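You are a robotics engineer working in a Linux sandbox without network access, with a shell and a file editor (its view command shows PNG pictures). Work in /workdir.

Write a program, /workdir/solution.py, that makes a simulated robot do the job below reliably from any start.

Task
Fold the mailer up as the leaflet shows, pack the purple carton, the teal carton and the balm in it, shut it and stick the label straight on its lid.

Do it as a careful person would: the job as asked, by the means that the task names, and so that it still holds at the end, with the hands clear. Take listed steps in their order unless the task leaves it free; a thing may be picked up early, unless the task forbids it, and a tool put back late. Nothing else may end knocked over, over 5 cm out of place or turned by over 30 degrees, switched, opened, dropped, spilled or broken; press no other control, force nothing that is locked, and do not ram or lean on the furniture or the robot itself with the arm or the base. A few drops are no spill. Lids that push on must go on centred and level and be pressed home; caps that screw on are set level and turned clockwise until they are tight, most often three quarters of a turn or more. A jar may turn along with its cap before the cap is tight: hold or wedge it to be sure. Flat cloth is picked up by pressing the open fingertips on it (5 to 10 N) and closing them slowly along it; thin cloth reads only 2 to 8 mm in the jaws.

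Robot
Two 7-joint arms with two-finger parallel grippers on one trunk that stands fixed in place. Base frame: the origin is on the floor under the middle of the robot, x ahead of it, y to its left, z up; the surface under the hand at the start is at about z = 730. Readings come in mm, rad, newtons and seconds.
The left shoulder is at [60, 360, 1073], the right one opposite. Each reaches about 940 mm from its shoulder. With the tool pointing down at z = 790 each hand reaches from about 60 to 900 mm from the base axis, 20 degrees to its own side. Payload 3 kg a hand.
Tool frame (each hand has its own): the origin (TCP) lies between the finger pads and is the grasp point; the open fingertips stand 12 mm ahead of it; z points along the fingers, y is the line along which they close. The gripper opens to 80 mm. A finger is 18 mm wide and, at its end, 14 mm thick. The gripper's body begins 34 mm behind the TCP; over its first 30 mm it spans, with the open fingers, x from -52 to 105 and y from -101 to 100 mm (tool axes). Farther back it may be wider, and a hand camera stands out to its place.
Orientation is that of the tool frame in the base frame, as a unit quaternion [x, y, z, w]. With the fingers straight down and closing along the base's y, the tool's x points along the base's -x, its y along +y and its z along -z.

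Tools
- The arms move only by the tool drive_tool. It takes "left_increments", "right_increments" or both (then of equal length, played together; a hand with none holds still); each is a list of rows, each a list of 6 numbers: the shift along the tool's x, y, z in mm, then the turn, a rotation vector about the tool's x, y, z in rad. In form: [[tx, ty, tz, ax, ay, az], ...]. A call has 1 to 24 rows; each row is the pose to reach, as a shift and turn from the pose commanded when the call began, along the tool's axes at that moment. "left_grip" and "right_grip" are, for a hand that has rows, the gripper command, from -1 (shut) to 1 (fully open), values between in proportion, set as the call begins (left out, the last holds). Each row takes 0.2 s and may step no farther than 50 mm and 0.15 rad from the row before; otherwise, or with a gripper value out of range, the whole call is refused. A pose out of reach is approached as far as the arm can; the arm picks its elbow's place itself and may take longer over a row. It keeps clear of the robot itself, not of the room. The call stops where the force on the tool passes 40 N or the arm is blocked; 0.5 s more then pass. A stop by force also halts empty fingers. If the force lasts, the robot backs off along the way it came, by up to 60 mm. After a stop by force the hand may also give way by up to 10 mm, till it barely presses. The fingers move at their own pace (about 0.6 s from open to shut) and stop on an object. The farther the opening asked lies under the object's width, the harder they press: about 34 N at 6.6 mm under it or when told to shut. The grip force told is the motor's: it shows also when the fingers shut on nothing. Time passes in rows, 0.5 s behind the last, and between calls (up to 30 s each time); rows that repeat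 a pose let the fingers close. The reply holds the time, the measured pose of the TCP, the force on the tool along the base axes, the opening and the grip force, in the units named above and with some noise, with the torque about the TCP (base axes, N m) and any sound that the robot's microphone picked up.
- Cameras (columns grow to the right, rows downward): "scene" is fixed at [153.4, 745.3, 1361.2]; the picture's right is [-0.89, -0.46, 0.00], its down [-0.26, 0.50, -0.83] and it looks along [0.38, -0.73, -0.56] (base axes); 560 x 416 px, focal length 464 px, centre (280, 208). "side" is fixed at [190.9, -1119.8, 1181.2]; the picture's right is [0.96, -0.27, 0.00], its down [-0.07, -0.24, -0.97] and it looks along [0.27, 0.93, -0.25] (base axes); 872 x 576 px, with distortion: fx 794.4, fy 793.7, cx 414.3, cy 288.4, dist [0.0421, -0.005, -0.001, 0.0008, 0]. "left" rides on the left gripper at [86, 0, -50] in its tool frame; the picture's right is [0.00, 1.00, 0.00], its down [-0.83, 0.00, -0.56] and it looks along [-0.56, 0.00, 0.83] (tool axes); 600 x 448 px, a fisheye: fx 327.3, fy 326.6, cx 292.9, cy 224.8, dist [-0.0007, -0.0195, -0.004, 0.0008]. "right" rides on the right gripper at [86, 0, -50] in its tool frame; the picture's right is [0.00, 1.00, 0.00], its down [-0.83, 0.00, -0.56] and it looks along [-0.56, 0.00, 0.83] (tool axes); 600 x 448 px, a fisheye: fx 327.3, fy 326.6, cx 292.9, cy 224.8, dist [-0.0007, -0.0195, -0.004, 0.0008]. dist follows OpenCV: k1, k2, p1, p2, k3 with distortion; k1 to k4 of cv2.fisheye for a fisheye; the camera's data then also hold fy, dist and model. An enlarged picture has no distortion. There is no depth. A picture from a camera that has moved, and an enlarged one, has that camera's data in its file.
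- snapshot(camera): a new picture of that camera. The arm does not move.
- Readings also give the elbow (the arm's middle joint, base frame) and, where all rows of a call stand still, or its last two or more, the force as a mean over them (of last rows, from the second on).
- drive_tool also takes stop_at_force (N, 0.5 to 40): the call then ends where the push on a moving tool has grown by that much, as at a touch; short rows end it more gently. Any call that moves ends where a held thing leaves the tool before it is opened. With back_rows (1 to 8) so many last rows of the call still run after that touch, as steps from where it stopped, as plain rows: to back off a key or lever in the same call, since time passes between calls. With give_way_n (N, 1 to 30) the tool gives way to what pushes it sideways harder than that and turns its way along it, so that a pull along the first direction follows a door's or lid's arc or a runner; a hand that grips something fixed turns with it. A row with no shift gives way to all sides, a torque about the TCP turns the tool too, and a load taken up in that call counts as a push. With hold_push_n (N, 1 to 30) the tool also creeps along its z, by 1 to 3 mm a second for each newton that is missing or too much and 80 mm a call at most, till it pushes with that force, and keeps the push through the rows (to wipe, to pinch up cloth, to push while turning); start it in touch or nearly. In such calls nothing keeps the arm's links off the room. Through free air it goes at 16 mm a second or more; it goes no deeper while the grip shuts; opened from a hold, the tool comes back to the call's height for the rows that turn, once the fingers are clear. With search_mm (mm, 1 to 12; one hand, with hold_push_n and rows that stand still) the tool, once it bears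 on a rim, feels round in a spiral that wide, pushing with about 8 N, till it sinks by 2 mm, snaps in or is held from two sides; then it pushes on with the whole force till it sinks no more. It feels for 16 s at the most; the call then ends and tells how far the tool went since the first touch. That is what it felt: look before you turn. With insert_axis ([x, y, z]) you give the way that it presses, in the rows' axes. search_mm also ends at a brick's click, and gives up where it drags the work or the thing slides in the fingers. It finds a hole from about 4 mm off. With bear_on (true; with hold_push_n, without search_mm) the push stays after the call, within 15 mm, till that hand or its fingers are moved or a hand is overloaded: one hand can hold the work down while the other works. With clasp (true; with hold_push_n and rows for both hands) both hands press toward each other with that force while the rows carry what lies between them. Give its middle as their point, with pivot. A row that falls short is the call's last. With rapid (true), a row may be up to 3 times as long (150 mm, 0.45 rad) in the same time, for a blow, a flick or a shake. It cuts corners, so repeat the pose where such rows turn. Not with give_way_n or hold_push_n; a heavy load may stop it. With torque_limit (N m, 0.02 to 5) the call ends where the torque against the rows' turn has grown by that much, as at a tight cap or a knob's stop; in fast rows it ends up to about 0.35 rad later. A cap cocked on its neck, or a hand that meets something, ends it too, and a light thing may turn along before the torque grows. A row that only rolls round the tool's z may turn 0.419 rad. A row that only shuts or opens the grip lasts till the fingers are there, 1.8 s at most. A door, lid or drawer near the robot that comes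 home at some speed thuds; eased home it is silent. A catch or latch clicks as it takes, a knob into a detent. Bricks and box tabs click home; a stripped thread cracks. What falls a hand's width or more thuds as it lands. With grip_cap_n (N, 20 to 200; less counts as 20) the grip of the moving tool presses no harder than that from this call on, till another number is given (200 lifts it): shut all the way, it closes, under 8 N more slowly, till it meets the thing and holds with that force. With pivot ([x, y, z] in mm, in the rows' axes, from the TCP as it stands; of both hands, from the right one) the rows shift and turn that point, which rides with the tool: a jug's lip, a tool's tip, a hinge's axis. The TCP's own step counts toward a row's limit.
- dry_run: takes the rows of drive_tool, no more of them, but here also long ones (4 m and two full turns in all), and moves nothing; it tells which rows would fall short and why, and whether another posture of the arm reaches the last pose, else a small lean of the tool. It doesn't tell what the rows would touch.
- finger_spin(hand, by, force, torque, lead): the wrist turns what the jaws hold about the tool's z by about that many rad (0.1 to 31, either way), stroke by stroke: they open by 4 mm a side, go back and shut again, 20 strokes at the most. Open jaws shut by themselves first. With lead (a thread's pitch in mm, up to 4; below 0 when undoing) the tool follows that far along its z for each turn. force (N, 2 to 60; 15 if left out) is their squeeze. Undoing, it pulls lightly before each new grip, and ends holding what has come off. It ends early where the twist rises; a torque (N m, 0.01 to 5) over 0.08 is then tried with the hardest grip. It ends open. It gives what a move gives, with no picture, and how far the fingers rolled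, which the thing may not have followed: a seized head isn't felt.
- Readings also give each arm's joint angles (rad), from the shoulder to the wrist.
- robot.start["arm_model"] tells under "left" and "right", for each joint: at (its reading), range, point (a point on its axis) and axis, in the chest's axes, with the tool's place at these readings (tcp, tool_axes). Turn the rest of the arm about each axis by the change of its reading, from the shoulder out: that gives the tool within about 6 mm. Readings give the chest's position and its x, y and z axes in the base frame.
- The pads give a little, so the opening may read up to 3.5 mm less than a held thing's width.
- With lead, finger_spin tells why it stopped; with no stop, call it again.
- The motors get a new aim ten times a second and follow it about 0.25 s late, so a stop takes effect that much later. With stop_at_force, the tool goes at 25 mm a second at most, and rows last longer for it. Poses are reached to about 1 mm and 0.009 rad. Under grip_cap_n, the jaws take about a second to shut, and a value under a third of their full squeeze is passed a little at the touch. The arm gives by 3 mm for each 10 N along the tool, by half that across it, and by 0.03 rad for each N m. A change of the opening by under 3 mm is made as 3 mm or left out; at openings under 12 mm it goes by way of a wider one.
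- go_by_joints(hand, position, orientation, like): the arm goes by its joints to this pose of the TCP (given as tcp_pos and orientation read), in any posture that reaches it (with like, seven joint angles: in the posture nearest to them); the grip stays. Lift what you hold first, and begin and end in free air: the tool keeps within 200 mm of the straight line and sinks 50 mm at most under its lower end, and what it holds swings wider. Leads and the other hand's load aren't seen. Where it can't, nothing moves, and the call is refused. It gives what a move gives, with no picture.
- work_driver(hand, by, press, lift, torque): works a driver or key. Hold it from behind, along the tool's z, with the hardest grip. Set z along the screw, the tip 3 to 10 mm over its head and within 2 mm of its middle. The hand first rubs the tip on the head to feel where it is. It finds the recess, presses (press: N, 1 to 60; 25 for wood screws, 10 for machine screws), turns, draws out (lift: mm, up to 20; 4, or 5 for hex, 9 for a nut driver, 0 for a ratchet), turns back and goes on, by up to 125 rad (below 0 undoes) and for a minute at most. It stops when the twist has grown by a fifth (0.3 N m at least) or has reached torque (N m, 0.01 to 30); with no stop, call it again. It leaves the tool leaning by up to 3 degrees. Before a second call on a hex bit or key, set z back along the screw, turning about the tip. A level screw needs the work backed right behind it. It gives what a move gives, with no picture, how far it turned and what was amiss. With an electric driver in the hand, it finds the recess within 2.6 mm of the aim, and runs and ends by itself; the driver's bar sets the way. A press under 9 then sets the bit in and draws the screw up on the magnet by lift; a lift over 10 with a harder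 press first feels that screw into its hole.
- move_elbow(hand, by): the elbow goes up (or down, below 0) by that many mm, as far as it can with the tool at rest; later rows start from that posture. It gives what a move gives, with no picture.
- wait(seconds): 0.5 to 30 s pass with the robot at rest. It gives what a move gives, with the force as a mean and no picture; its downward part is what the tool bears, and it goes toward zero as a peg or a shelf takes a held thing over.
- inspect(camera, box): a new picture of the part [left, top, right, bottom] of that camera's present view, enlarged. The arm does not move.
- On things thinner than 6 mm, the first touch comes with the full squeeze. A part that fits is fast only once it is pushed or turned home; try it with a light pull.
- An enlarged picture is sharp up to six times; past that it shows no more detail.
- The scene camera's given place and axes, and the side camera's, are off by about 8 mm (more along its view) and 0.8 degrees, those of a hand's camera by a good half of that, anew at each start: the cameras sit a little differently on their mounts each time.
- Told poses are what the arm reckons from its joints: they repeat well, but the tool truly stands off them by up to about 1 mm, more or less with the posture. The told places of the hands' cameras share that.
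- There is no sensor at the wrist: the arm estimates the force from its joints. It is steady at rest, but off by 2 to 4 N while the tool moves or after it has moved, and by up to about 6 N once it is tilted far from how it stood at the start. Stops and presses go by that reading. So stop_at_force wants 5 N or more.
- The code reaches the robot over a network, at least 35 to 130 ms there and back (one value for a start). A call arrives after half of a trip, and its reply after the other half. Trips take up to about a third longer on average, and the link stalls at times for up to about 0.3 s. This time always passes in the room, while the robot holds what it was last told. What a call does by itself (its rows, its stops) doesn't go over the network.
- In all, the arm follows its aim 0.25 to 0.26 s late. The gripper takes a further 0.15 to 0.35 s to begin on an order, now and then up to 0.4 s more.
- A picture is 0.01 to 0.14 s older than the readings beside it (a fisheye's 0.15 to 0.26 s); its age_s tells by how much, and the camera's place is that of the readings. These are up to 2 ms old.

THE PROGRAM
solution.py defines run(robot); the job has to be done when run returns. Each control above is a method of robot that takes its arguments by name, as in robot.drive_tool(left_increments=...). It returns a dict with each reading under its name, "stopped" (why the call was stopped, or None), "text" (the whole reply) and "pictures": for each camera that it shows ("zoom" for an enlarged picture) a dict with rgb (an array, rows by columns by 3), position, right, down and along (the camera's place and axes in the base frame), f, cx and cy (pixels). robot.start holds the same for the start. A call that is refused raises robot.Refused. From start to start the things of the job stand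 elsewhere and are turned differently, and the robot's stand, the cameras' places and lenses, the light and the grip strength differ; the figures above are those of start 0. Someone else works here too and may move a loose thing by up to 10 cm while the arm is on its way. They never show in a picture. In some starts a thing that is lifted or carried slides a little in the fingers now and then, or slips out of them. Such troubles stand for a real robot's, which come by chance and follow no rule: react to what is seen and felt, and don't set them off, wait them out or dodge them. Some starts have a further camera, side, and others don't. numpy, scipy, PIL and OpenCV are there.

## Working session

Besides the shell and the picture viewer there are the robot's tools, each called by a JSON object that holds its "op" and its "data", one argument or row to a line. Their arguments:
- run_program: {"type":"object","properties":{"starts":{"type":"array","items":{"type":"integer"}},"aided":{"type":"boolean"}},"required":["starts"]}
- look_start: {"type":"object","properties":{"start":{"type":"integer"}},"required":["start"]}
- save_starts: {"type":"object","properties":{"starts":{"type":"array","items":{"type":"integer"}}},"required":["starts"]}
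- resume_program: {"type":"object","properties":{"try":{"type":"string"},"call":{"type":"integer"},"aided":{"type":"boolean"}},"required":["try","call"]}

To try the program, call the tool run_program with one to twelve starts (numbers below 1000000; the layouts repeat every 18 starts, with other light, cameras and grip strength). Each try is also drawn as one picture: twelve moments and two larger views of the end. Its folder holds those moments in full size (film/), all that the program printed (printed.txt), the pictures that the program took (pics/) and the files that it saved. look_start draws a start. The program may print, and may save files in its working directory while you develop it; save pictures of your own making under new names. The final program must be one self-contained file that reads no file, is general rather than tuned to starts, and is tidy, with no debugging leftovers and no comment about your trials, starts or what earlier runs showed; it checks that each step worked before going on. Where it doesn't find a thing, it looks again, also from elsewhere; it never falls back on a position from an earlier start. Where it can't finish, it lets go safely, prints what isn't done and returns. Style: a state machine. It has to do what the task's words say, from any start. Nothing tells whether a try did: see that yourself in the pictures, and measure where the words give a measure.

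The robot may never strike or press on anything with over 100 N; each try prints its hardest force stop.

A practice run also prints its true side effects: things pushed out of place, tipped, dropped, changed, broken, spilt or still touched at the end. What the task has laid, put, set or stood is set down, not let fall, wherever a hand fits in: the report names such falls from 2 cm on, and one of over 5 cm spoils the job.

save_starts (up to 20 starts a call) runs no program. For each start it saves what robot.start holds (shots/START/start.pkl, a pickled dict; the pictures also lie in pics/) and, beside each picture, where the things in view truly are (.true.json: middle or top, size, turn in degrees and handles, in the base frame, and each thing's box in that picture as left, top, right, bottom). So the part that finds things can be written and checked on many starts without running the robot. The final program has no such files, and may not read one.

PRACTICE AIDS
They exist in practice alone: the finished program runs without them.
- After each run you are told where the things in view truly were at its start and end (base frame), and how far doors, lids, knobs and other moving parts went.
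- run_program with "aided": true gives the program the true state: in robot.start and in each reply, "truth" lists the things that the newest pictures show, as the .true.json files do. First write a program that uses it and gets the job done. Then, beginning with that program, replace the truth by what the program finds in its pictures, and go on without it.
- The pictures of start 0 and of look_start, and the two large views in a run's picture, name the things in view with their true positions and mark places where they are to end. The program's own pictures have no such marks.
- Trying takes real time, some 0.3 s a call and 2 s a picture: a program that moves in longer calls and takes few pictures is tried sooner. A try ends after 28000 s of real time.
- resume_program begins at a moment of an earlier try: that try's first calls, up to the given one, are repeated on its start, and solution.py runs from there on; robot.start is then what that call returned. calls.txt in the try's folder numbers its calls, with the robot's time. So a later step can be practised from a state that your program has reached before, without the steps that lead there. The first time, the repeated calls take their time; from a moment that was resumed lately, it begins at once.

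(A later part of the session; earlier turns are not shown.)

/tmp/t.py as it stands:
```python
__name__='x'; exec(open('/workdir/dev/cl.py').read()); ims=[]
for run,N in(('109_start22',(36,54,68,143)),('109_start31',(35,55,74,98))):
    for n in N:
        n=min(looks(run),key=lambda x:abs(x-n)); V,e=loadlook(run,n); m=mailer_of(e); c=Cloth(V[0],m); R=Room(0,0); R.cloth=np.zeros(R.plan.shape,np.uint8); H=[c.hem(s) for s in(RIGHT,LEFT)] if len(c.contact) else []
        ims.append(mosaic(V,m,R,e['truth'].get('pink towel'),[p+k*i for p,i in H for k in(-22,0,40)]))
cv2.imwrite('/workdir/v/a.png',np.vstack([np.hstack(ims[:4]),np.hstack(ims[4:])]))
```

```bash
cd /workdir && cat src/g_job.py | sed -n 480,904p
```

```text
            swing = about((0, 0, s * end), (end * HALF_DEPTH, s * EAR_HINGE, 0), turn)
            return box @ wall_frame(end, wall_angle) @ swing @ put(
                downward(yaw, 0, s * lean), TIP, [end * HALF_DEPTH, s * (EAR_HINGE + 34), 40])

        arms.go(s, arms.over(s, up(ear(start, wall + 3), 75), TABLE + 150), 60)
        arms.go(s, ear(start, wall + 3), step=15)
        self.pinch(s)
        self.expect({("ear", s, end): 81}, sweep_of(("ear", s, end), -9, 90, 15))
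        arms.go(s, [ear(a) for a in np.linspace(start, 140, 9)], turn=0.13)
        arms.wait(5)
        arms.go(s, [ear(a) for a in np.linspace(140, 84, 4)])
        arms.let_go(s, 24)

    def crease_side(self, s):
        """Rolls the box over a side's crease by its front wall, so that the side flap stays lifted."""
        if self.angle("outer", s) < 22:
            arms, box = self.arms, self.mailer.pose
            pinch = front_pinch(LEFT, -s * 45, self.angle("front") + 1, z=17)

            def rolled(a):
                return box @ up(about((-s, 0, 0), (0, s * HALF_WIDTH, CARD / 2), a) @ pinch, -2 * min(1, a / 20))

            self.stand_by(RIGHT)
            if s == LEFT:
                arms.swing(LEFT, self.lookout(LEFT), roll=-1.05)
            self.hover({LEFT: up(rolled(0), 90)}, 40)
            arms.go(LEFT, up(rolled(0), 12), step=20)
            arms.go(LEFT, rolled(0), step=6)
            self.pinch(LEFT)
            self.expect({("outer", s): 39}, sweep_of(("outer", s), 0, 60))
            arms.go(LEFT, [rolled(a) for a in range(8, 81, 8)], step=14)
            arms.wait(6)
            arms.go(LEFT, [rolled(a) for a in range(72, -1, -8)], step=22)
            arms.let_go(LEFT, rise=65)
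            self.observe()
            self.require(self.angle("outer", s) >= 22, "a side flap stays flat")
        return ("crease_side", LEFT) if s == RIGHT else ("make_room", "sides", "roll_side", RIGHT)

    def roll_side(self, s):
        """Stands a side wall up, rolls its inner half over the ears and presses its tabs home."""
        if self.angle("outer", s) < 22:
            return ("crease_side", s)
        if not self.locked(s):
            arms, box, helper = self.arms, self.mailer.pose, -s
            back, slope = self.angle("back"), self.angle("back") + self.angle("lid")

            def finger(outer, fold, distance, gap, lean, with_back):
                v, z = side_point(outer, fold, distance)
                return box @ put(downward(0, 0, s * lean), [0, -s * (gap / 2 + FINGER * with_back), 12], [0, s * v, z])

            def wing(a):
                pinch = put(downward(0, 22), TIP, [LID_HINGE + 54, helper * WING_HINGE, 22])
                return box @ lid_frame(a, slope + a - back) @ pinch

            hold = box @ front_pinch(helper, helper * 66, 89, 8, 38)
            start = finger(min(30, self.angle("outer", s) - 6), 0, 64, 0, 0, 1)
            self.hover({helper: up(hold, 70), s: up(start, 80)}, {helper: 44, s: 0}, grip_cap_n=200)
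            arms.move({helper: hold, s: start}, step=15)
            self.pinch(helper)
            arms.go(helper, up(hold, -2))
            squared = {"back": 88, "front": 88, ("ear", s, FRONT): 90, ("ear", s, BACK): 90}
            self.expect(side_shapes(s)[-1] | squared, side_shapes(s))
            rising = ((39, 0, 50, 0, 0), (55, 2, 50, 0, 4), (70, 6, 51, 0, 8), (85, 12, 52, 0, 12))
            arms.go(s, [finger(*p, 1) for p in rising], step=8)
            arms.go(s, [finger(87, fold, 52, 64, 15, 1) for fold in (30, 45, 60)], 64, step=6)
            if back < 83:
                arms.let_go(helper, rise=75)
                arms.go(helper, up(wing(back), 70), 40)
                arms.go(helper, wing(back), step=15)
                self.pinch(helper)
                arms.go(helper, wing(91), step=8)
            arms.go(s, [finger(outer, fold, 39, 64, 15, 0) for outer, fold in ((87, 78), (87, 92), (88, 105))], step=5)
            for fold, distance, gap, lean in ((120, 40, 50, 12), (135, 41, 41, 9), (150, 41, 33, 6), (165, 40, 23, 2)):
                arms.go(s, [finger(89, fold, distance, gap, lean, 0)] * 2, gap, step=6)
                if fold == 135 and back >= 83:
                    self.step_aside(helper)
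            self.seat(s, held=back < 83)
            self.observe()
            self.require(self.locked(s), "a side wall is not locked")
        if s == RIGHT:
            return ("roll_side", LEFT)
        self.tick_off("folding")
        return ("make_room", "shutting", "pick", 0)

    def locked(self, s):
        return self.angle("outer", s) > 82 and self.angle("top", s) + self.angle("inner", s) > 160

    def step_aside(self, s, width=30):
        self.arms.grip(s, width)
        clear, axes = drawn_back(self.arms.aim[s], 42), self.mailer.pose[:3, :3]
        self.arms.go(s, [frame(axes @ shift) @ clear for shift in ((0, 0, 0), (0, s * 60, 15), (0, s * 170, 110))])

    def seat(self, s, held):
        """Squeezes a rolled wall flat and pushes it down till its tabs click into their slots."""
        arms, box = self.arms, self.mailer.pose

        def wall(z, rock=0):
            return box @ put(downward(0, rock), TIP, [0, s * 94.7, z])

        arms.go(s, [wall(z) for z in (24, 24, 25, 26)], 0)
        for _ in range(5):
            if arms.width(s) < 10.5:
                break
            arms.go(s, [wall(26, rock) for rock in (4, -4, 0)], turn=0.05)
        arms.go(s, [wall(24)] * 2, grip_cap_n=20)
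        for _ in range(3):
            rocking = [arms.aim[s] @ about((0, 1, 0), TIP, a) for a in (0, 0, 0, 0, 0, 0, 2, 4, 2, 0, -2, -4, -2, 0)]
            arms.go(s, rocking, hold_push_n=26)
            arms.aim[s] = up(arms.pose(s), -arms.force(s)[2] / STIFFNESS)
            if "click" in arms.last["text"]:
                break
        arms.go(s, wall(18), step=5, grip_cap_n=200)
        if held:
            self.step_aside(-s)
        arms.grip(s, 26)
        arms.go(s, wall(100))

    def approach(self, good):
        """Looks for one of the goods and brings the hand over it; tells whether it is still there then."""
        arms, plan, y = self.arms, Plan(self.room.edge, 950, -480, 350, 3), self.mailer.place[1] - 310
        lookouts = [(680, y, 0), (680, y, 120), (560, y, -50), (720, y, 60), (480, y, 30)]
        lookouts.insert(0 if good.lifted else 3, (490, y + 100, 0))
        for *place, yaw in lookouts:
            arms.go(RIGHT, arms.over(RIGHT, frame([*place, TABLE + 290], downward(yaw))), 80)
            if good.find(*self.pictures([RIGHT]), plan, self.mailer):
                arms.go(RIGHT, arms.over(RIGHT, up(across(good), 100), TABLE + 170), 42, grip_cap_n=20)
                if good.shows(*self.pictures([RIGHT]), 8):
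                    return True
        return False

    def grasp(self, good):
        """The best grasp that the arm reaches, and how far the box is in its way."""
        for grasp, overlap in grasps(good, self.mailer.pose, on_table(*self.room.label)):
            if self.arms.reaches(RIGHT, self.arms.over(RIGHT, grasp, TABLE + 140)):
                return grasp, overlap
        raise Trouble(f"the {good.name} is out of reach")

    def pick(self, number):
        """Takes one of the goods by its sides."""
        arms, good = self.arms, self.goods[number]
        self.stand_by(LEFT)
        if not self.approach(good):
            self.require(good.lifted, f"the {good.name} is not found")
            return ("check_packed", number)
        grasp, overlap = self.grasp(good)
        if overlap:
            self.slide_box(self.mailer.place + (0, overlap + 10, 0))
            return ("pick", number)
        good.offset = moved(inv(grasp) @ across(good), TIP)[0]
        arms.go(RIGHT, arms.over(RIGHT, up(grasp, 35), TABLE + 140))
        self.require(good.shows(*self.pictures([RIGHT]), 5), f"the {good.name} has been moved")
        arms.go(RIGHT, grasp, step=10, stop_at_force=10)
        arms.grip(RIGHT, 0)
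        self.require(abs(arms.width(RIGHT) - good.size[1]) < 8, f"the {good.name} is not in the fingers")
        good.lifted, arms.carrying[RIGHT] = True, grasp
        return ("lay_in", number)

    def lay_in(self, number):
        """Carries the held thing round the open lid and sets it down in its berth."""
        arms, good = self.arms, self.goods[number]
        if RIGHT in arms.carrying and arms.width(RIGHT) > 15:
            berth, beside = (self.mailer.pose @ put(downward(0), TIP, place)
                             for place in ([3 + good.offset, good.berth, 23.5], [10, -165, 110]))
            arms.go(RIGHT, arms.over(RIGHT, beside, TABLE + 122) + [up(berth, 87)], step=30)
            self.confirm()
            arms.go(RIGHT, up(berth, 30), step=25)
            arms.go(RIGHT, berth, step=10, stop_at_force=12)
        arms.carrying.clear()
        arms.grip(RIGHT, good.size[1] + 5)
        arms.go(RIGHT, up(arms.aim[RIGHT], 70))
        return ("check_packed", number)

    def packed(self, good):
        """Where the goods show in the box, provided that this one does; a top that glares shows from a second side."""
        arms = self.arms
        for yaw, v in ((0, 0), (70, -40)):
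            arms.go(RIGHT, arms.over(RIGHT, self.mailer.pose @ put(downward(yaw), TIP, [10, v, 195])), 80)
            view = self.pictures([RIGHT])[0]
            patches = {other: other.patch_in(view, self.mailer) for other in self.goods if other.lifted}
            if patches[good] is not None:
                return [patch for patch in patches.values() if patch is not None]
        return []

    def check_packed(self, number):
        """Makes sure that one of the goods lies in the box, and that none is in the way of the lid's wings."""
        good = self.goods[number]
        self.stand_by(LEFT)
        patches = self.packed(good)
        if not patches:
            return ("pick", number)
        for patch in patches:
            if np.abs(patch[:, 1]).max() > WING_LANE:
                self.draw_inward(*patch.mean(0))
                return ("check_packed", number)
        self.tick_off(f"packing the {good.name}")
        then = ("crease_tuck",) if good is self.goods[-1] else ("pick", number + 1)
        return ("make_room", "shutting", *then)

    def draw_inward(self, u, v):
        """One hand holds the box; the other, astride a side wall, draws a thing away from it by its top."""
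        arms, box, s = self.arms, self.mailer.pose, LEFT if v > 0 else RIGHT
        hold = box @ front_pinch(-s, -s * 66, 89, 8, 38)
        above = box @ put(downward(0), [0, -s * (40 + FINGER / 2), 12], [min(u, 20), s * min(abs(v), 78), 70])
        self.withdraw()
        self.hover({-s: up(hold, 70), s: up(above, 40)}, {-s: 44, s: 80}, grip_cap_n=200)
        arms.move({-s: hold, s: above}, step=15)
        self.pinch(-s)
        arms.go(s, up(above, -55), step=2.3, stop_at_force=6)
        pressed = up(arms.aim[s], -2)
        arms.go(s, [pressed, frame(box[:3, :3] @ (0, -24 * s, 0)) @ pressed], step=4)
        arms.go(s, up(arms.aim[s], 70))
        arms.let_go(-s)
        self.observe()

    def opening(self):
        return 180 - self.angle("back") - self.angle("lid")

    def hold_box(self, other, width):
        """The right hand pinches the right side wall while the left comes to a pose."""
        arms, hold = self.arms, self.mailer.pose @ put(downward(0, -20), TIP, [-38, -94.7, 40])
        self.hover({RIGHT: drawn_back(hold, 80), LEFT: other}, {RIGHT: 30, LEFT: width}, grip_cap_n=200)
        arms.go(RIGHT, hold, step=15)
        self.pinch(RIGHT)
        arms.go(RIGHT, up(hold, -2))

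    def crease_tuck(self):
        """Lifts the lid by its tuck flap, pinches the flap and bends it over."""
        self.observe()
        if self.angle("tuck") > 50:
            return ("shut_lid",)
        arms, box, gap, v = self.arms, self.mailer.pose, 56, 40

        def far(point, lean):
            return box @ lid_finger(point, v, gap / 2, lean)

        def ramp(opening, lean):
            return far(on_tuck(opening, 0, 56) - 15 * lid_way(90 + lean), lean)

        def pinch(opening, fold):
            return box @ lid_finger(on_tuck(opening, fold, 35, 0), v, 0, opening - fold - 90)

        self.hold_box(far((250, 170), 10), gap)
        arms.go(LEFT, far((250, 100), 25))
        self.expect({"tuck": 71, "lid": -73}, sweep_of("lid", -100, -40), sweep_of("tuck", 0, 90, 15))
        lifting = [ramp(*p) for p in ((183, 28), (170, 30), (160, 34), (150, 38))]
        arms.go(LEFT, [far((248, 45), 28), *lifting, pinch(131, 0)], step=12)
        self.pinch(LEFT)
        arms.go(LEFT, [pinch(*p) for p in ((138, 15), (146, 32), (154, 50), (162, 70))], step=12, turn=0.1)
        self.step_aside(RIGHT, 26)
        arms.go(LEFT, [pinch(*p) for p in ((168, 90), (173, 108), (176, 126))], step=12, turn=0.1)
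        arms.wait(3)
        arms.go(LEFT, [pinch(168, 100), pinch(160, 75)], step=12)
        arms.grip(LEFT, 30)
        arms.go(LEFT, drawn_back(arms.aim[LEFT], 50))
        self.observe()
        self.require(self.angle("tuck") > 50, "the tuck flap is not creased")
        return ("shut_lid",)

    def shut_lid(self):
        """Brings the lid over by its tuck flap, steers the flap behind the front wall and presses the lid home."""
        if self.opening() < 25:
            return ("press_lid", "take_label")
        arms, box = self.arms, self.mailer.pose

        def behind(opening, fold, v=40.0):
            return box @ lid_finger(on_tuck(opening, fold, 44), v, -20 - FINGER)

        def hooked(opening, fold, v, gap=40):
            return box @ lid_finger(on_tuck(opening, fold, 31), v, -gap / 2)

        def astride(opening, fold, on_flap, on_top):
            flap, top = on_tuck(opening, fold, on_flap), on_lid(opening, on_top)
            return box @ lid_finger((flap + top) / 2, 32, 0, -bearing(top - flap)), np.linalg.norm(top - flap)

        def pressing(opening, gap):
            return box @ lid_finger(on_lid(opening, 62), 32, gap / 2)

        opening, fold = self.opening(), self.angle("tuck")
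        if opening > 104:
            start = min(opening + 4, 170)
            self.hold_box(up(behind(start, 55), 60), 40)
            arms.go(LEFT, behind(start, 55), step=15)
            path = ((168, 72), (165, 85), (160, 94), (153, 102), (145, 102), (130, 102), (115, 102), (103, 102))
            pushing = [behind(*p) for p in path if p[0] < start]
            arms.go(LEFT, pushing + [hooked(101, 102, 40), hooked(90, 102, 40)], step=10)
            self.step_aside(RIGHT, 26)
        else:
            start = hooked(opening + 2, fold - 10, 36)
            self.hover({LEFT: up(start, 50), RIGHT: self.lookout(RIGHT, side=280)}, {LEFT: 40})
            arms.go(LEFT, start, step=10)
        self.expect({"lid": 90, "back": 90, "tuck": 89}, sweep_of("lid", -90, 90), sweep_of("tuck", 60, 100))
        path = ((85, 101, 40), (78, 96, 37), (70, 90, 34), (62, 86, 32))
        arms.go(LEFT, [hooked(*p) for p in path if p[0] < opening] or arms.aim[LEFT], step=10)
        stop = box @ put(spin((1, 0, 0), 24) @ downward(180, 38), [-9, 0, 12], [64, -33, 40])
        beside = [frame(box[:3, :3] @ shift) @ stop for shift in ((25, -190, 90), (25, -60, 35), (13, 0, 2))]
        away = box @ frame([110, -270, 230], downward(130))
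        arms.swing(RIGHT, away)
        arms.go(RIGHT, beside, 80)
        arms.go(RIGHT, stop, step=5)
        arms.go(LEFT, [hooked(min(60, opening), 96, 32, 44), hooked(min(55, opening), 104, 32, 44)], 44, step=10)
        for shape in ((50, 110, 34, 38), (40, 116, 34, 48), (33, 118, 34, 55), (26, 118, 32, 60), (19, 114, 29, 62)):
            pose, gap = astride(*shape)
            arms.go(LEFT, pose, gap, step=5)
        arms.go(LEFT, pressing(17, gap + 14), gap + 14, step=5)
        arms.go(LEFT, [pressing(a, 80) for a in (17, 16, 14, 10, 5, 0, -2, -4)], 80, step=4)
        arms.wait(3)
        arms.go(LEFT, pressing(3, 80), step=2)
        arms.go(LEFT, up(arms.aim[LEFT], 120))
        arms.go(RIGHT, beside[::-1] + [away])
        self.observe()
        self.require(self.opening() < AJAR, "the lid does not stay shut")
        return ("take_label",)

    def press_lid(self, *then):
        """Presses a lid home that stands ajar."""
        if self.opening() >= AJAR:
            arms, box = self.arms, self.mailer.pose
            path = [box @ lid_finger(on_lid(a, 25), 40, 0) for a in (self.opening() + 10, 0, -3)]
            self.hover({LEFT: up(path[0], 40)}, 0)
            arms.go(LEFT, path[0], step=10)
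            arms.go(LEFT, path[1:], step=2, stop_at_force=22)
            arms.wait(3)
            arms.go(LEFT, path[0], step=4)
            self.expect({"lid": 90, "back": 90}, sweep_of("lid", 40, 90))
            self.observe()
            self.require(self.opening() < AJAR, "the lid does not stay shut")
        return then

    def see_label(self):
        """Finds the label from close above; where it is not there, it is sought from higher up."""
        arms, close = self.arms, True
        for _ in range(4):
            x, y, yaw = self.room.label
            lookout = put(downward(yaw - 90), TIP, [x + 30, y + 30, TABLE + 210])
            arms.go(LEFT, arms.over(LEFT, lookout if close else frame([60, 60, 110]) @ lookout), 40)
            found = find_label(self.pictures([LEFT]), Plan(x - 200, x + 200, y - 200, y + 200, 3))
            if found is not None:
                self.room.label = found
                if close and math.dist(found[:2], (x, y)) < 25:
                    return on_table(*found, TABLE + LABEL_HEIGHT)
            close = found is not None
        raise Trouble("the label is not found")

    def take_label(self):
        """Pinches the label's free end and peels it off the feeder."""
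        arms = self.arms
        self.tick_off("shutting")
        self.stand_by(RIGHT)
        arms.swing(RIGHT, frame([-80, -240, 0]) @ self.aside(RIGHT), roll=1.2)  # its shoulder gives the left wrist room
        label = self.see_label()
        for self.slant in (0, 8, 14, 17, 20):
            grasp = label @ label_pinch([-31, 0, 0], self.slant)
            if arms.reaches(LEFT, [frame([-4, -4, z]) @ grasp for z in (70, 0)]):
                break
        arms.go(LEFT, [up(grasp, 70), up(grasp, 35)], 62)
        arms.go(LEFT, grasp, step=10)
        arms.grip(LEFT, 0, grip_cap_n=20)
        arms.go(LEFT, up(grasp, 70), step=5)
        carried = self.mailer.pose @ label_pinch([*LABEL_BERTH, 200], self.slant)
        arms.go(LEFT, [frame([40, 40, 125]) @ grasp, carried])
        arms.swing(RIGHT, self.aside(RIGHT))
        arms.go(RIGHT, arms.over(RIGHT, self.mailer.pose @ BESIDE_LID))
        _, contrast = fit_rectangle(self.pictures([RIGHT]), self.room.label, LABEL, label[2, 3], overhang=FREE_END)
        self.require(contrast < ON_FEEDER, "the label is still on the feeder")
        arms.carrying[LEFT] = grasp
        return ("lay_label",)

    def lay_label(self):
        """Lays the label on the lid from its far end on, pins it and draws the fingers out from under it."""
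        arms, box, (u, v) = self.arms, self.mailer.pose, LABEL_BERTH
        if LEFT not in arms.carrying:
            return ("press_label",)

        def laying(back, height):
            return box @ label_pinch([u + 45 - back, v + 1, LID_TOP - 0.5 + height + 6.5 * sin(self.slant)], self.slant)

        pin, away = box @ touching(downward(180, 38, -15), [u + 23, v, LID_TOP]), box @ BESIDE_LID
        beside = [frame(box[:3, :3] @ shift) @ pin for shift in ((60, -120, 90), (20, -20, 30))]
        arms.go(RIGHT, arms.over(RIGHT, away))
        self.confirm()
        if arms.forearm(LEFT) > -1:  # the wrist bends far enough to one side only
            arms.swing(LEFT, laying(49, 160), roll=0, forearm=-2)
        arms.go(LEFT, [laying(49, 120), laying(49, 70)])
        arms.go(LEFT, [laying(*p) for p in ((49, 58), (53, 53), (61, 44), (67, 33), (71, 22), (73, 12))], step=5)
        arms.go(RIGHT, beside + [up(pin, 8)], 0)
        arms.go(RIGHT, up(pin, -4), step=3)
        arms.carrying.clear()
        arms.go(LEFT, [laying(73, 12), laying(70, 15), laying(67.5, 17.5)], 16)
        arms.go(LEFT, laying(100, 17.5), step=3)
        arms.go(LEFT, [laying(115, 50), laying(100, 150)], step=20)
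        arms.go(RIGHT, [up(pin, 12)] + beside[::-1] + [away])
        self.observe()
        return ("press_label",)

    def stuck_label(self):
        """(x, y, yaw) of the label on the lid, or else of its berth, and whether it shows there."""
        guess = [*moved(self.mailer.pose, [*LABEL_BERTH, 0])[:2], self.mailer.place[2]]
        place, contrast = fit_rectangle(self.views, guess, LABEL, TABLE + LID_TOP, 20, np.arange(-20, 20.5))
        return (place, True) if contrast > ON_LID else (guess, False)

    def press_label(self):
        """Presses the label down all along its length."""
        arms, label = self.arms, on_table(*self.stuck_label()[0])
        spots = [label @ put(downward(180), TIP, [along, 0, LID_TOP - 0.5]) for along in (36, 18, 0, -18, -37)]
        arms.go(RIGHT, arms.over(RIGHT, up(spots[0], 40)), 18)
        for spot in spots:
            arms.go(RIGHT, [up(spot, 20), up(spot, 8)], step=20)
            arms.go(RIGHT, [up(spot, -4)] * 2, step=4)
            arms.go(RIGHT, up(spot, 20))
        return ("check",)

    def check(self):
        """A last look at the lid and the label."""
        self.observe()
        if self.opening() >= AJAR:
            return ("press_lid", "check")
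        place, shows = self.stuck_label()
        if not shows:
            return ("take_label",)
        self.require(abs(wrap(place[2] - self.mailer.place[2])) < 5, "the label is askew")
        return None


def run(robot):
    Job(robot).run(("survey",))
```

```bash
cd /workdir && cat src/f_poses.py src/b_card.py; tail -n 230 runs/134_start283/calls.txt | head -120 | cut -c1-150 | awk 'NR%3==0'
```

```text
# ---------------------------------------------------------------- poses in the mailer's frame

LID_AXIS = np.array([63.0, 64.0])  # (u, z) of the lid's crease once the box stands
LID_TOP, LID_DEPTH = 64.0, TUCK_HINGE - LID_HINGE
GRASP_DEPTH = 11.0  # how far the fingertips reach down the sides of the goods
WING_LANE = 73.0  # beyond this |v| the goods are in the way of the lid's wings
OPEN_BOX = [(-66, 66, 102, 67), (60, 245, 91, 140)]
FEEDER_AND_LABEL = [(-24, 100, 63, LABEL_HEIGHT + 2), (-50, 0, 35, LABEL_HEIGHT + 4)]
LABEL_BERTH = (0.0, -19.0)
BESIDE_LID = put(downward(105), TIP, [120, -210, 215])


def wall_frame(end, angle):
    """Carries what is planned on an upright front or back wall to that wall at an angle."""
    return about((0, end, 0), (end * HALF_DEPTH, 0, CARD / 2), 90 - angle)


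def front_pinch(s, v, angle, lean=0.0, z=36.0):
    return wall_frame(FRONT, angle) @ put(downward(-90 * s, 0, s * lean), TIP, [-HALF_DEPTH, v, z])


def lid_frame(back, slope):
    """Carries the flat lid to where it is with the back wall at an angle and itself at a slope."""
    wall = about((0, -1, 0), (HALF_DEPTH, 0, CARD / 2), back)
    return wall @ about((0, -1, 0), (LID_HINGE, 0, CARD / 2), slope - back)


def side_point(outer, fold, distance):
    """(|v|, z) on the outside of the inner side wall, with the double crease folded by `fold`."""
    return ((HALF_WIDTH, CARD / 2) + 62.6 * heading(outer) + 7 * heading(outer + fold / 2)
            + distance * heading(outer + fold) + CARD / 2 * heading(outer + fold - 90))


def lid_way(opening):
    """(u, z) direction of the lid, opened by this angle."""
    return np.array([-cos(opening), sin(opening)])


def on_lid(opening, back_from_tuck):
    """(u, z) on the outside of the lid."""
    return LID_AXIS + (LID_DEPTH - back_from_tuck) * lid_way(opening) + CARD / 2 * lid_way(opening + 90)


def on_tuck(opening, fold, distance, outside=CARD / 2):
    """(u, z) on the tuck flap."""
    crease = LID_AXIS + LID_DEPTH * lid_way(opening)
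    return crease + distance * lid_way(opening - fold) + outside * lid_way(opening - fold + 90)


def lid_finger(point, v, offset, lean=0.0):
    """The left hand, closing along u, with the tip of a finger `offset` from its middle at (u, z)."""
    return put(downward(-90, lean), [0, offset, 12], [point[0], v, point[1]])


def label_pinch(place, slant):
    """Fingers that lean back from a label's end. They turn and shift to the left by `slant` degrees and mm."""
    return put(downward(-90, -45) @ spin((0, 1, 0), -slant), TIP, np.add(place, (0, slant, 0)))


def touching(turn, place, width=0):
    """The pose that has the lowest edge or corner of the fingertips at a place.

    Both fingers pressed flat on the board would chatter, so a hand that presses it leans on one of them.
    """
    corners = np.array([(x, y * (width / 2 + FINGER), 12) for x in (-9, 9) for y in (-1, 1)])
    heights = corners @ turn[2]
    return put(turn, corners[heights < heights.min() + 0.1].mean(0), place)


def across(good, turn=0, lean=0, tilt=0, offset=0):
    """A pose that has one of the goods between the fingers, with the hand turned, leaning and off its middle."""
    axes = downward((good.place[2] + 60) % 180 - 60 + turn) @ spin((0, 1, 0), lean) @ spin((1, 0, 0), tilt)
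    return put(axes, TIP, [*good.place[:2] + offset * heading(good.place[2]), good.top - GRASP_DEPTH])


def way_clear(pose, blocks):
    """How far a hand has to go to the right, or else up, to be clear of blocks (u0, u1, half width, height)."""
    u, v, z = moved(pose, np.vstack([box_edges(box, 22) for box in hand_boxes(42) + CAMERA_AND_WRIST])).T
    depths = [np.column_stack([v + half, top - z])[(u0 < u) & (u < u1) & (np.abs(v) < half) & (z < top)]
              for u0, u1, half, top in blocks]
    return np.vstack(depths).max(0, initial=0)


def grasps(good, box, feeder):
    """Grasps of one of the goods, the best first, each with how far the box has to give way to the left."""
    ranked = []
    for turn, lean, tilt, offset in product((0, 180), (0, 14, 28), (0, 14, -14), (0, 18, -18)):
        grasp = across(good, turn, lean, tilt, offset)
        overlap, rise = way_clear(inv(box) @ grasp, OPEN_BOX)[0], way_clear(inv(feeder) @ grasp, FEEDER_AND_LABEL)[1]
        awkward = turn / 60 + lean / 7 + abs(tilt) / 1.5 + abs(offset) / 12
        ranked.append((awkward + 5 * (overlap > 0) + overlap / 15 + 5 * rise, grasp, overlap))
    return [way[1:] for way in sorted(ranked, key=lambda way: way[0]) if way[2] < 130 and twist(way[1]) > -70]


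def sweep_of(crease, low, high, step=10):
    return [{crease: float(angle)} for angle in np.arange(low, high + 1, step)]


def back_shapes():
    """What the back wall and the lid may look like: the lid is level or droops."""
    return [{"back": a, "lid": -droop - a} for a in range(0, 91, 9) for droop in (0, 10, 18) if 4 * droop <= a]


def side_shapes(s):
    """What a side wall may look like: flat, leaning, half rolled or locked."""
    shapes = [(outer, 0, 0) for outer in range(0, 81, 10)]
    shapes += [(outer, fold / 2, fold / 2) for outer in (50, 65, 80) for fold in (30, 60, 90, 120)] + [(90, 85, 95)]
    return [dict(zip((("outer", s), ("top", s), ("inner", s)), shape)) for shape in shapes]


# ------------------------------------------------------------------------- the mailer's model

CARD = 3.0  # thickness of the board
HALF_DEPTH, HALF_WIDTH = 61.5, 98.4  # the base's hinges
EAR_HINGE, WING_HINGE, LID_HINGE, TUCK_HINGE = 95.0, 87.0, 124.0, 244.0
FRONT, BACK = -1, 1
WALL = {FRONT: "front", BACK: "back"}


class Panel:
    """A stiff piece of the blank, drawn flat, with the crease that joins it to its parent."""

    def __init__(self, parent, hinge, axis, outline):
        self.parent, self.outline = parent, outline
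        self.hinge, self.axis = np.array([*hinge, CARD / 2]), np.array([*axis, 0.0])
        self.rim, self.outward = along_outline(outline, 7)
        self.face = inside_outline(outline, 16, 3)


def cut_panels():
    notch = [(-124, 11), (-116.5, 7.5), (-113.5, 0), (-116.5, -7.5), (-124, -11)]
    tuck_side = [(244, 82.5), (278, 82), (287, 80), (294, 74.5), (298.5, 67.5), (300.5, 59)]
    ear = [(64, 95), (122, 95), (119.5, 126.5), (106.5, 151.3), (67.5, 151.3), (64, 148)]
    wing = [(126, 87), (131, 101), (142, 115), (158, 129), (177.5, 140), (219, 140), (236.5, 87)]
    inner = [(59, 168), (56.5, 227.5), (42.5, 227.5), (41.5, 230), (22.5, 230), (21.5, 227.5)]
    panels = {
        "base": Panel(None, (0, 0), (0, 0), rectangle(-HALF_DEPTH, HALF_DEPTH, -HALF_WIDTH, HALF_WIDTH)),
        "front": Panel("base", (-HALF_DEPTH, 0), (0, 1), rectangle(-124, -HALF_DEPTH, -95, 95) + notch),
        "back": Panel("base", (HALF_DEPTH, 0), (0, -1), rectangle(HALF_DEPTH, LID_HINGE, -95, 95)),
        "lid": Panel("back", (LID_HINGE, 0), (0, -1), rectangle(LID_HINGE, TUCK_HINGE, -87, 87)),
        "tuck": Panel("lid", (TUCK_HINGE, 0), (0, -1), tuck_side + [(u, -v) for u, v in tuck_side[::-1]]),
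    }
    for s in (LEFT, RIGHT):
        def flap(parent, hinge, outline):
            return Panel(parent, (0, s * hinge), (s, 0), [(u, s * v) for u, v in outline])

        for end in (FRONT, BACK):
            panels["ear", s, end] = flap(WALL[end], EAR_HINGE, [(end * u, v) for u, v in ear])
        panels["wing", s] = flap("lid", WING_HINGE, wing)
        panels["outer", s] = flap("base", HALF_WIDTH, rectangle(-63, 63, HALF_WIDTH, 161))
        panels["top", s] = flap(("outer", s), 161, rectangle(-60, 60, 161, 168))
        panels["inner", s] = flap(("top", s), 168, inner + [(-u, v) for u, v in inner[::-1]])
    return panels


PANELS = cut_panels()


def lineage(name):
    """A panel and those it hangs on, without the base."""
    return [] if name == "base" else [name] + lineage(PANELS[name].parent)


class Mailer:
    """Where the mailer lies and how far each crease is folded."""

    def __init__(self, x, y, yaw, angles=None):
        self.place = np.array([x, y, yaw], float)
        self.angles = {name: 0.0 for name in PANELS if name != "base"} | (angles or {})

    def copy(self, place=None, angles=None):
        return Mailer(*(self.place if place is None else place), self.angles | (angles or {}))

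    @property
    def pose(self):
        return on_table(*self.place)

    def frames(self):
        frames = {"base": self.pose}
        for name, panel in PANELS.items():
            if panel.parent:
                frames[name] = frames[panel.parent] @ about(panel.axis, panel.hinge, self.angles[name])
        return frames

95 124.2 s snapshot
98 129.5 s wait
101 132.5 s drive_tool
104 133.6 s snapshot
107 139.7 s drive_tool
110 149.6 s drive_tool
113 153.2 s snapshot
116 159.4 s wait
119 161.5 s drive_tool
122 165.3 s drive_tool
125 174.0 s drive_tool
128 178.2 s drive_tool
131 182.6 s snapshot
134 188.7 s wait
137 190.6 s drive_tool
140 194.5 s drive_tool
143 210.4 s wait
146 215.1 s drive_tool
149 220.8 s wait
152 224.9 s drive_tool
155 226.0 s snapshot
158 230.2 s drive_tool
161 234.7 s drive_tool
164 235.8 s snapshot
167 240.5 s snapshot
170 242.4 s drive_tool
173 248.2 s drive_tool
176 256.1 s drive_tool
179 265.2 s drive_tool
182 271.4 s drive_tool
185 279.3 s drive_tool
188 289.0 s drive_tool
191 294.4 s drive_tool
194 296.8 s snapshot
197 301.6 s wait
200 302.8 s drive_tool
203 310.4 s drive_tool
206 319.2 s drive_tool
209 328.1 s drive_tool
212 334.3 s drive_tool
```

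```bash
cd /workdir && ls runs/134_start283/pics | grep png | tr '\n' ' '; cat dev/shots.py; grep -n snapshot runs/134_start283/calls.txt | awk '{printf "%s:%s ", $1, $2}'
```

```text
000_left.png 000_right.png 000_scene.png 000_side.png 003_left.png 004_right.png 008_left.png 009_right.png 012_left.png 013_right.png 017_left.png 018_right.png 022_left.png 023_right.png 033_left.png 034_right.png 038_left.png 039_right.png 057_left.png 058_right.png 062_left.png 063_right.png 075_left.png 076_right.png 080_left.png 081_right.png 090_left.png 091_right.png 095_left.png 096_right.png 099_left.png 100_right.png 104_left.png 105_right.png 110_left.png 111_right.png 114_left.png 115_right.png 119_left.png 120_right.png 123_left.png 124_right.png 135_left.png 136_right.png 140_left.png 141_right.png 156_left.png 157_right.png 160_left.png 161_right.png 178_left.png 179_right.png 183_left.png 184_right.png 192_left.png 193_right.png 197_left.png 198_right.png 227_left.png 228_right.png 232_left.png 233_right.png 262_left.png 263_right.png 267_left.png 268_right.png 281_left.png 282_right.png 285_left.png 286_right.png 290_left.png 291_right.png 294_left.png 295_right.png 298_left.png 299_right.png 304_left.png 305_right.png 310_left.png 311_right.png 315_left.png 316_right.png 321_left.png 322_right.png 326_left.png 327_right.png 330_left.png 331_right.png 334_left.png 335_right.png 340_left.png 341_right.png 345_left.png 346_right.png 350_left.png 351_right.png 354_left.png 355_right.png 359_left.png 360_right.png 363_left.png 364_right.png "shots.py run:call,call ... : montage of pictures by call number"
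exec(open('/workdir/dev/t.py').read())
ims=[];L=[];cols=3;k=1
for spec in sys.argv[1:]:
    if spec[0]=='c': cols=int(spec[1:]); continue
    if spec[0]=='k': k=float(spec[1:]); continue
    run,ns=spec.split(':'); P=picmap(run)
    for n in ns.split(','):
        if int(n) not in P: continue
        im=cv2.imread(P[int(n)])
        if 'side' in P[int(n)]: im=im[20:468,130:730]
        ims.append(im); L.append(f'{run[4:]} {n}')
mont(ims,cols,'v/a.png',k,L)
3:3:2.7 4:4:2.7 7:7:6.7 8:8:6.7 11:11:10.4 12:12:10.4 15:15:13.6 16:16:13.6 19:19:20.8 20:20:20.9 28:28:33.2 29:29:33.3 32:32:38.3 33:33:38.4 47:47:65.4 48:48:65.5 51:51:70.2 52:52:70.3 62:62:83.3 63:63:83.4 66:66:89.2 67:67:89.3 74:74:100.3 75:75:100.3 78:78:105.7 79:79:105.8 82:82:110.3 83:83:110.3 86:86:114.7 87:87:114.7 91:91:120.5 92:92:120.5 95:95:124.2 96:96:124.3 99:99:129.5 100:100:129.6 103:103:133.6 104:104:133.6 113:113:153.2 114:114:153.3 117:117:159.4 118:118:159.5 131:131:182.6 132:132:182.7 135:135:188.8 136:136:188.8 150:150:220.9 151:151:220.9 154:154:226.0 155:155:226.0 163:163:235.8 164:164:235.8 167:167:240.5 168:168:240.6 194:194:296.8 195:195:296.9 198:198:301.6 199:199:301.7 225:225:360.9 226:226:361.1 230:230:370.1 231:231:370.2 242:242:397.2 243:243:397.3 246:246:400.9 247:247:401.0 251:251:406.8 252:252:406.9 255:255:410.6 256:256:410.7 259:259:414.2 260:260:414.3 264:264:420.0 265:265:420.1 270:270:426.4 271:271:426.4 275:275:431.1 276:276:431.1 281:281:438.4 282:282:438.4 285:285:442.3 286:286:442.3 289:289:445.9 290:290:445.9 293:293:451.0 294:294:451.1 299:299:458.5 300:300:458.5 304:304:463.0 305:305:463.1 308:308:468.2 309:309:468.2 312:312:472.0 313:313:472.1 317:317:476.6 318:318:476.7 321:321:481.8 322:322:481.9 
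```

```bash
cd /workdir && python dev/shots.py 134_start283:7,28,95,154,194,198,225,230,242 c3 k0.85
```

```text
(no output)
```

View /workdir/v/a.png

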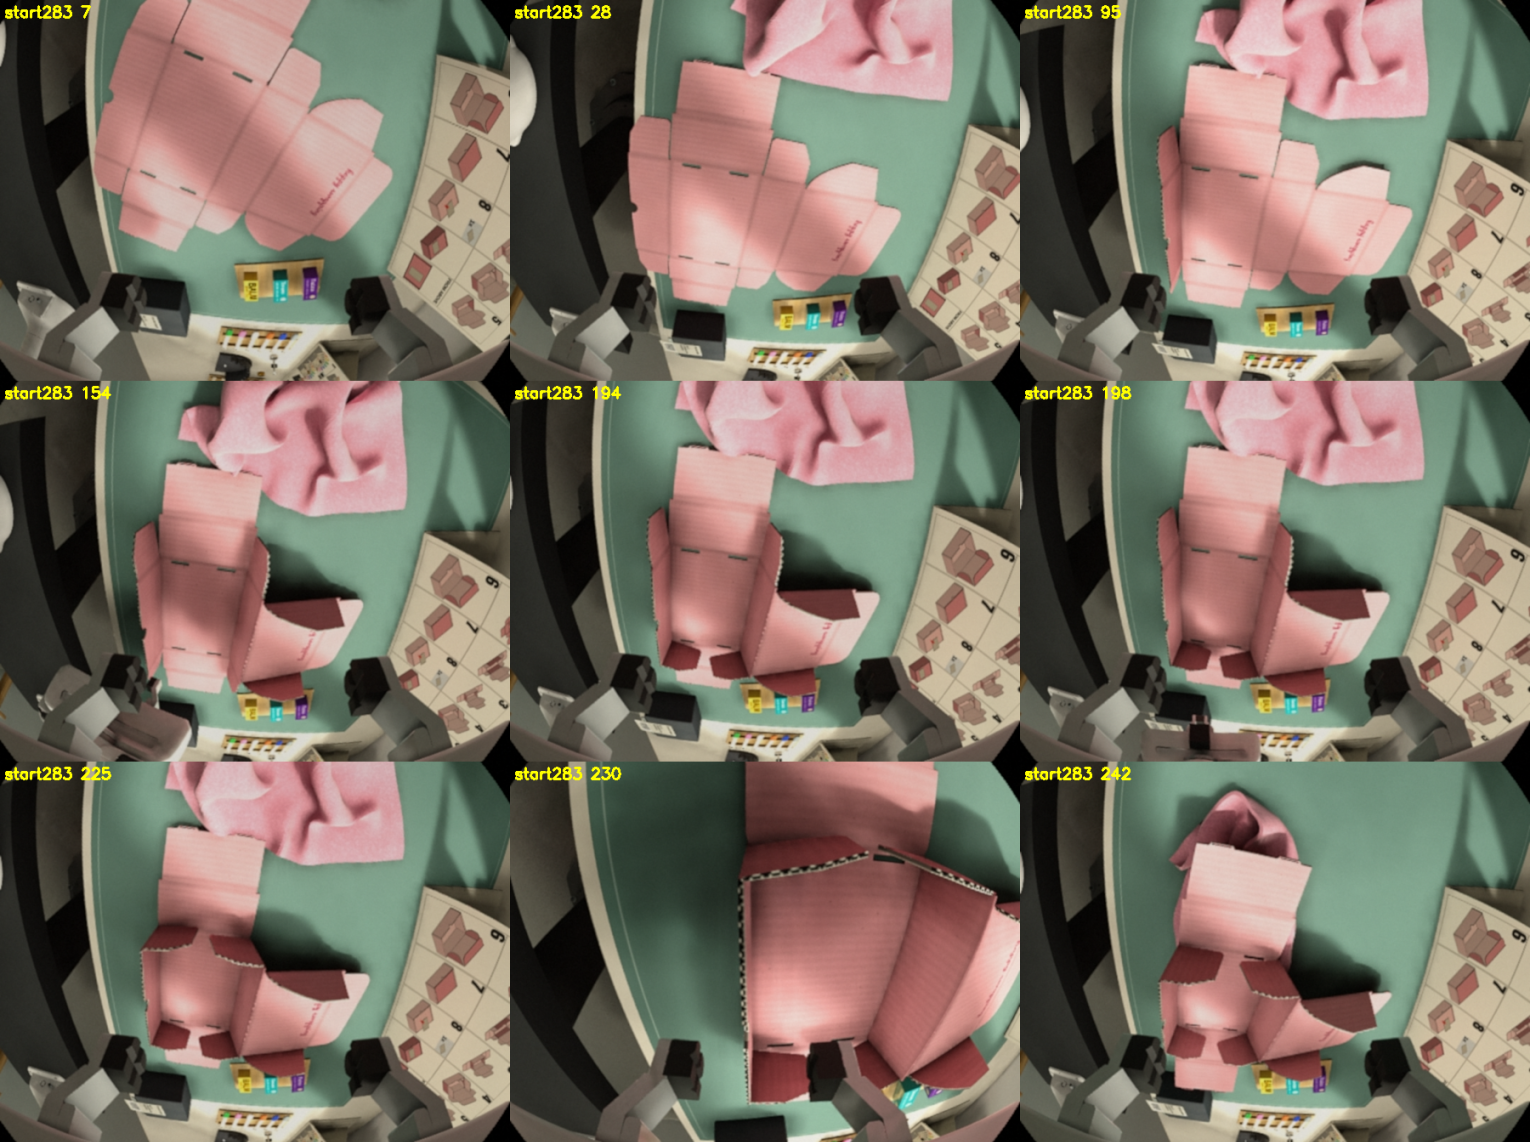

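```bash
cd /workdir && cat dev/t.py; cat dev/sim.py | head -60; ls runs | tr '\n' ' '
```

```text
import glob,pickle,sys,time
sys.path.insert(0,'/workdir/dev')
for _f in sorted(glob.glob('/workdir/src/*.py')): exec(compile(open(_f).read(),_f,'exec'))
from mont import mont
np.set_printoptions(suppress=True,linewidth=200,precision=1)
def survey(s,which=range(8)):
    D=pickle.load(open(f'/workdir/data/s{s}.pkl','rb')); mounts={1:np.zeros(6),-1:np.zeros(6)}
    V=[]; gains={}
    for i in which:
        d=D[i]; side=1 if d['hand']=='left' else -1; o=D[i^1]
        V.append(View(d['pic'],side,{side:(d['pose'],80),-side:(o['pose'],80)},mounts,gains))
    tr={}
    for d in D: tr.update(d['truth'])
    return V,tr
def draw(view,mailer=None,k=1):
    im=np.clip(view.rgb[:,:,::-1],0,255).astype(np.uint8).copy()
    im[view.clear<.5]//=2
    im[(view.clear<.5),0]+=40
    im=cv2.resize(im,None,fx=k,fy=k,interpolation=cv2.INTER_CUBIC)
    if mailer:
        names,points,normals,offset,found=rim_matches(view,mailer,2)
        for p,f in zip(view.project(points),found):
            cv2.circle(im,tuple(int(x) for x in (p+.5)*k),1,(0,255,0) if f else (255,0,0),-1)
    return im
import json,os
from PIL import Image
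def rdir(run): return f'/workdir/keep/{run}' if os.path.isdir(f'/workdir/keep/{run}') else f'/workdir/runs/{run}'
def picfiles(run):
    return sorted(glob.glob(f'{rdir(run)}/pics/*.png'),key=lambda f:int(os.path.basename(f).split('_')[0]))
def looks(run): return sorted(int(f.split('_')[-1][:-4]) for f in glob.glob(f'{rdir(run)}/look_*.pkl'))
def picmap(run):
    calls=[int(l.split()[0]) for l in open(f'{rdir(run)}/calls.txt') if 'snapshot' in l or 'inspect' in l]
    F=[f for f in picfiles(run) if not os.path.basename(f).startswith('000')]
    off=int(os.environ.get('OFF',0)); return dict(zip([c-off for c in calls[::-1]],F[::-1]))
GAINS={}
def loadlook(run,n,mounts=None):
    if run not in GAINS: GAINS[run]={}; loadlook(run,looks(run)[0])
    d=pickle.load(open(f'{rdir(run)}/look_{n}.pkl','rb')); V=[]; P=picmap(run)
    for i,s in enumerate(d['sides']):
        f=P[n-len(d['sides'])+1+i]; j=json.load(open(f[:-3]+'json')); j['rgb']=np.array(Image.open(f).convert('RGB'))
        V.append(View(j,s,d['hands'],mounts or d['mounts'],GAINS[run])); V[-1].file=f
    return V,d
def mailer_of(d): return Mailer(*d['mailer'][0],d['mailer'][1])

def startviews(s):
    D=pickle.load(open(f'/workdir/shots/{s}/start.pkl','rb')); mounts={1:np.zeros(6),-1:np.zeros(6)}; gains={}
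    hands={k:(frame(D[h+'_tcp_pos'],Rotation.from_quat(D[h+'_orientation']).as_matrix()),80) for k,h in HAND.items()}; tr={}
    for f in glob.glob(f'/workdir/shots/{s}/pics/*.true.json'):
        j=json.load(open(f)); tr.update({t['name']:t for t in (j if isinstance(j,list) else j['things'])})
    return [View(D['pictures'][h],k,hands,mounts,gains) for k,h in HAND.items()],tr,gains

def topdown(view,pose,u0,u1,v0,v1,k=2,z=3,outline=True):
    "picture of the plane z in a frame: right = -v, up = +u"
    U,Vv=np.meshgrid(np.arange(u1,u0,-1/k),np.arange(v1,v0,-1/k),indexing='ij')
    px=view.project(moved(pose,np.dstack([U,Vv,np.full(U.shape,z)])))
    im=np.clip(read(view.rgb,px)*(0.4+0.6*read(view.clear,px))[...,None],0,255).astype(np.uint8)[:,:,::-1].copy()
    if outline:
        for p in PANELS.values():
            cv2.polylines(im,[np.array([((v1-v)*k,(u1-u)*k) for u,v in p.outline]).astype(np.int32)],True,(255,255,0),1)
    return im
"offline run of the state machine: kinematics and clearances only"
exec(open('/workdir/dev/t.py').read())
from arm import Arm,gap
import collections
_c=open('/workdir/dev/clear.py').read(); exec(_c[_c.index('def _boxes'):_c.index('def card_gaps')])
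PL=pickle.load(open('/workdir/data/places.pkl','rb'))
SL=14
class FR:
    class Refused(Exception): pass
class FArms(Arms):
    def __init__(s):
        s.A={1:Arm('left'),-1:Arm('right')}; s.aim={k:a.fk(a.q) for k,a in s.A.items()}; s.w={1:80,-1:80}; s.aimed_width={1:80,-1:80}; s.carrying={}; s.n=0; s.log=[]; s.t=0; s.trace=[]; s.stats=[]
        s.last={'text':'click','stopped':None}
    def pose(s,k): return s.aim[k]
    def width(s,k): return s.held if s.w[k]==0 else s.w[k]
    held=3
    def reaches(s,k,*a): return k==RIGHT or s.job.slant>=SL
    def force(s,k): return np.zeros(3)
    def wait(s,t): s.t+=t
    usual_roll=ROLLS[0]
    def roll(s,k): return s.A[k].q[2]
    def forearm(s,k): return s.A[k].q[4]
    def swing(s,k,P,roll=ROLLS[0],forearm=0):
        b=-k*math.atan2(*(P[:2,3]-SHOULDER[k])[::-1]); A=s.A[k]; A.q=np.array([b-roll,0,roll,2.3,forearm,.9,b+k*math.radians(twist(P))-forearm]); A.ik(P,25,j3=roll); s.aim[k]=P
    def drive(s,rows,widths,options):
        import inspect
        line=[f for f in inspect.stack(0) if f.filename.endswith('g_job.py') and f.function not in('hover','<lambda>')][0]
        s.w.update({k:v for k,v in widths.items() if v is not None and k in rows[0]}); s.t+=0.2*len(rows)+0.6; s.n+=1
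        g=hg=(999,); jm=(9,); err=(0,); done=dict(s.aim); ez=(9999,); tw=(0,)
        for i,row in enumerate(rows):
            s.aim.update(row)
            if i<len(rows)-1 and all(apart(done[k],row[k])[0]<25 and apart(done[k],row[k])[1]<.2 for k in row): continue
            done=dict(s.aim)
            for k in row:
                err=max(err,(round(s.A[k].ik(row[k],7)),HAND[k][0])); m,j=s.A[k].margin(); jm=min(jm,(round(float(m),2),HAND[k][0]+str(j)))
                A=s.A[k]; ez=min(ez,(round(moved(A.frames(A.q)[3],A.p[3])[2]),HAND[k][0])); tw=max(tw,(round(float(abs(A.q[[0,2]]).max()),1),HAND[k][0]))
                s.trace.append((s.state,line.lineno,k,row[k],s.w[k],s.job.mailer.copy() if s.job.mailer else None))
            d,kk=gap(s.A[1],s.A[-1]); g=min(g,(round(d),kk))
            if d<90: d,kk=hands_gap(s.aim[1],s.w[1],s.aim[-1],s.w[-1]); hg=min(hg,(round(d),kk))
        bad=[x for x,c in((('arm',g),g[0]<24),(('hand',hg),hg[0]<1),(('jm',jm),jm[0]<.03),(('err',err),err[0]>2),(('elbow',ez),ez[0]<1170),(('tw',tw),tw[0]>1.9)) if c]
        s.stats.append((g,jm,ez,tw,err,line.lineno))
        if bad: s.log.append((s.state,line.lineno,bad))
class FJob(Job):
    def __init__(s,n,p2=None):
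        place,room,s.tr=PL[n]; s.arms=FArms(); s.arms.job=s; s.mailer=Mailer(*place); s.unsure=[]; s.views=[]; s.goods=make_goods(); s.undone=[]
        R=s.room=Room(0,0); R.__dict__.update(room); R.update=lambda *a:None; s.places=[]
        for g in s.goods:
            def find(*a,g=g,**k): t=s.tr[g.name]; g.place=np.array([*t['centre'][:2],t['yaw']]); g.top=736+g.size[2]; return True
            g.find=find; g.shows=lambda *a:True
        global find_label,fit_rectangle; fit_rectangle=lambda *a,**k:(0,0); find_label=lambda *a:R.label
    def pictures(s,*a): return [None]
    def observe(s): s.withdraw(); s.unsure=[]; s.arms.t+=1
    def confirm(s): s.arms.t+=1
    def packed(s,g): return [np.zeros((1,2))]
    def stuck_label(s): return s.mailer.place+(0,-19,0),True
    def step(s,state):
        s.arms.state=state; s.arms.held=26 if state[0] in('pick','lay_in') else 3
        r=Job.step(s,state)
        if state[0] in('slide_to_edge','make_room'): s.places.append(tuple(int(x) for x in s.mailer.place[:2]))
        return r
002_start0 003_start0 004_start0 005_start0 006_start0 007_start0 008_start0 009_start0 010_start0 011_start0 012_start0 013_start0 014_start0 015_start0 016_start0 017_start0 018_start0 019_start0 020_start0 021_start0 022_start0 023_start0 024_start0 025_start0 026_start0 027_start0 028_start0 029_start0 030_start0 031_start0 032_start0 033_start0 034_start0 035_start0 036_start0 037_start0 038_start0 039_start0 040_start0 041_start0 042_start0 043_start0 044_start0 045_start0 046_start0 047_start0 048_start0 049_start0 050_start0 051_start0 052_start0 053_start0 054_start0 055_start0 056_start0 057_start0 058_start0 059_start0 060_start0 061_start0 062_start0 063_start0 064_start0 065_start0 066_start0 067_start0 068_start0 069_start0 070_start0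 071_start0 072_start0 073_start0 074_start0 075_start0 075_start1 075_start10 075_start11 075_start2 075_start3 075_start4 075_start5 075_start6 075_start7 075_start8 075_start9 076_start12 076_start13 076_start14 076_start15 076_start16 076_start17 077_start0 077_start14 077_start4 077_start6 078_start0 078_start14 078_start4 078_start6 079_start0 079_start1 079_start11 079_start3 080_start10 080_start11 080_start4 080_start9 081_start10 082_start10 083_start11 083_start4 084_start4 085_start11 085_start4 086_start11 086_start4 087_start11 087_start4 088_start11 089_start12 089_start13 089_start15 089_start2 089_start4 089_start5 089_start7 089_start8 093_start0 094_start0 095_start0 096_start0 097_start10 097_start16 097_start2 097_start3 097_start5 097_start6 097_start8 097_start9 098_start11 098_start13 098_start4 099_start11 099_start13 100_start11 101_start11 101_start13 101_start4 102_start11 103_start11 104_start11 105_start11 105_start13 105_start4 106_start11 107_start11 108_start11 109_start22 109_start28 109_start29 109_start31 110_start1 110_start2 110_start6 110_start8 111_start6 111_start8 112_start22 112_start26 112_start29 112_start31 113_start101 113_start103 113_start112 113_start119 113_start121 113_start130 113_start139 113_start157 114_start101 114_start22 114_start29 114_start31 115_start101 116_start101 116_start103 116_start112 116_start119 116_start121 116_start130 116_start137 116_start139 117_start101 117_start103 117_start119 117_start121 117_start139 117_start148 117_start155 117_start157 118_start101 118_start103 118_start119 118_start121 118_start139 118_start148 118_start155 118_start157 119_start163 119_start164 119_start166 119_start169 119_start173 119_start175 119_start176 119_start179 120_start165 120_start167 120_start168 120_start171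 120_start172 120_start175 120_start191 120_start193 121_start167 122_start216 122_start217 122_start218 122_start220 122_start221 122_start223 122_start224 122_start228 122_start230 122_start231 122_start232 122_start233 123_start232 124_start232 125_start10 125_start217 125_start232 125_start237 125_start240 125_start243 125_start244 125_start247 126_start237 127_start252 127_start254 127_start255 127_start256 127_start257 127_start259 127_start260 127_start263 127_start264 127_start265 127_start266 127_start269 128_start265 129_start265 130_start265 131_start265 132_start265 133_start270 133_start271 133_start272 133_start273 133_start274 133_start275 133_start276 133_start277 133_start278 133_start279 133_start280 133_start281 134_start282 134_start283 134_start284 134_start285 134_start286 134_start287 134_start288 134_start289 134_start290 134_start291 134_start292 134_start293 
```

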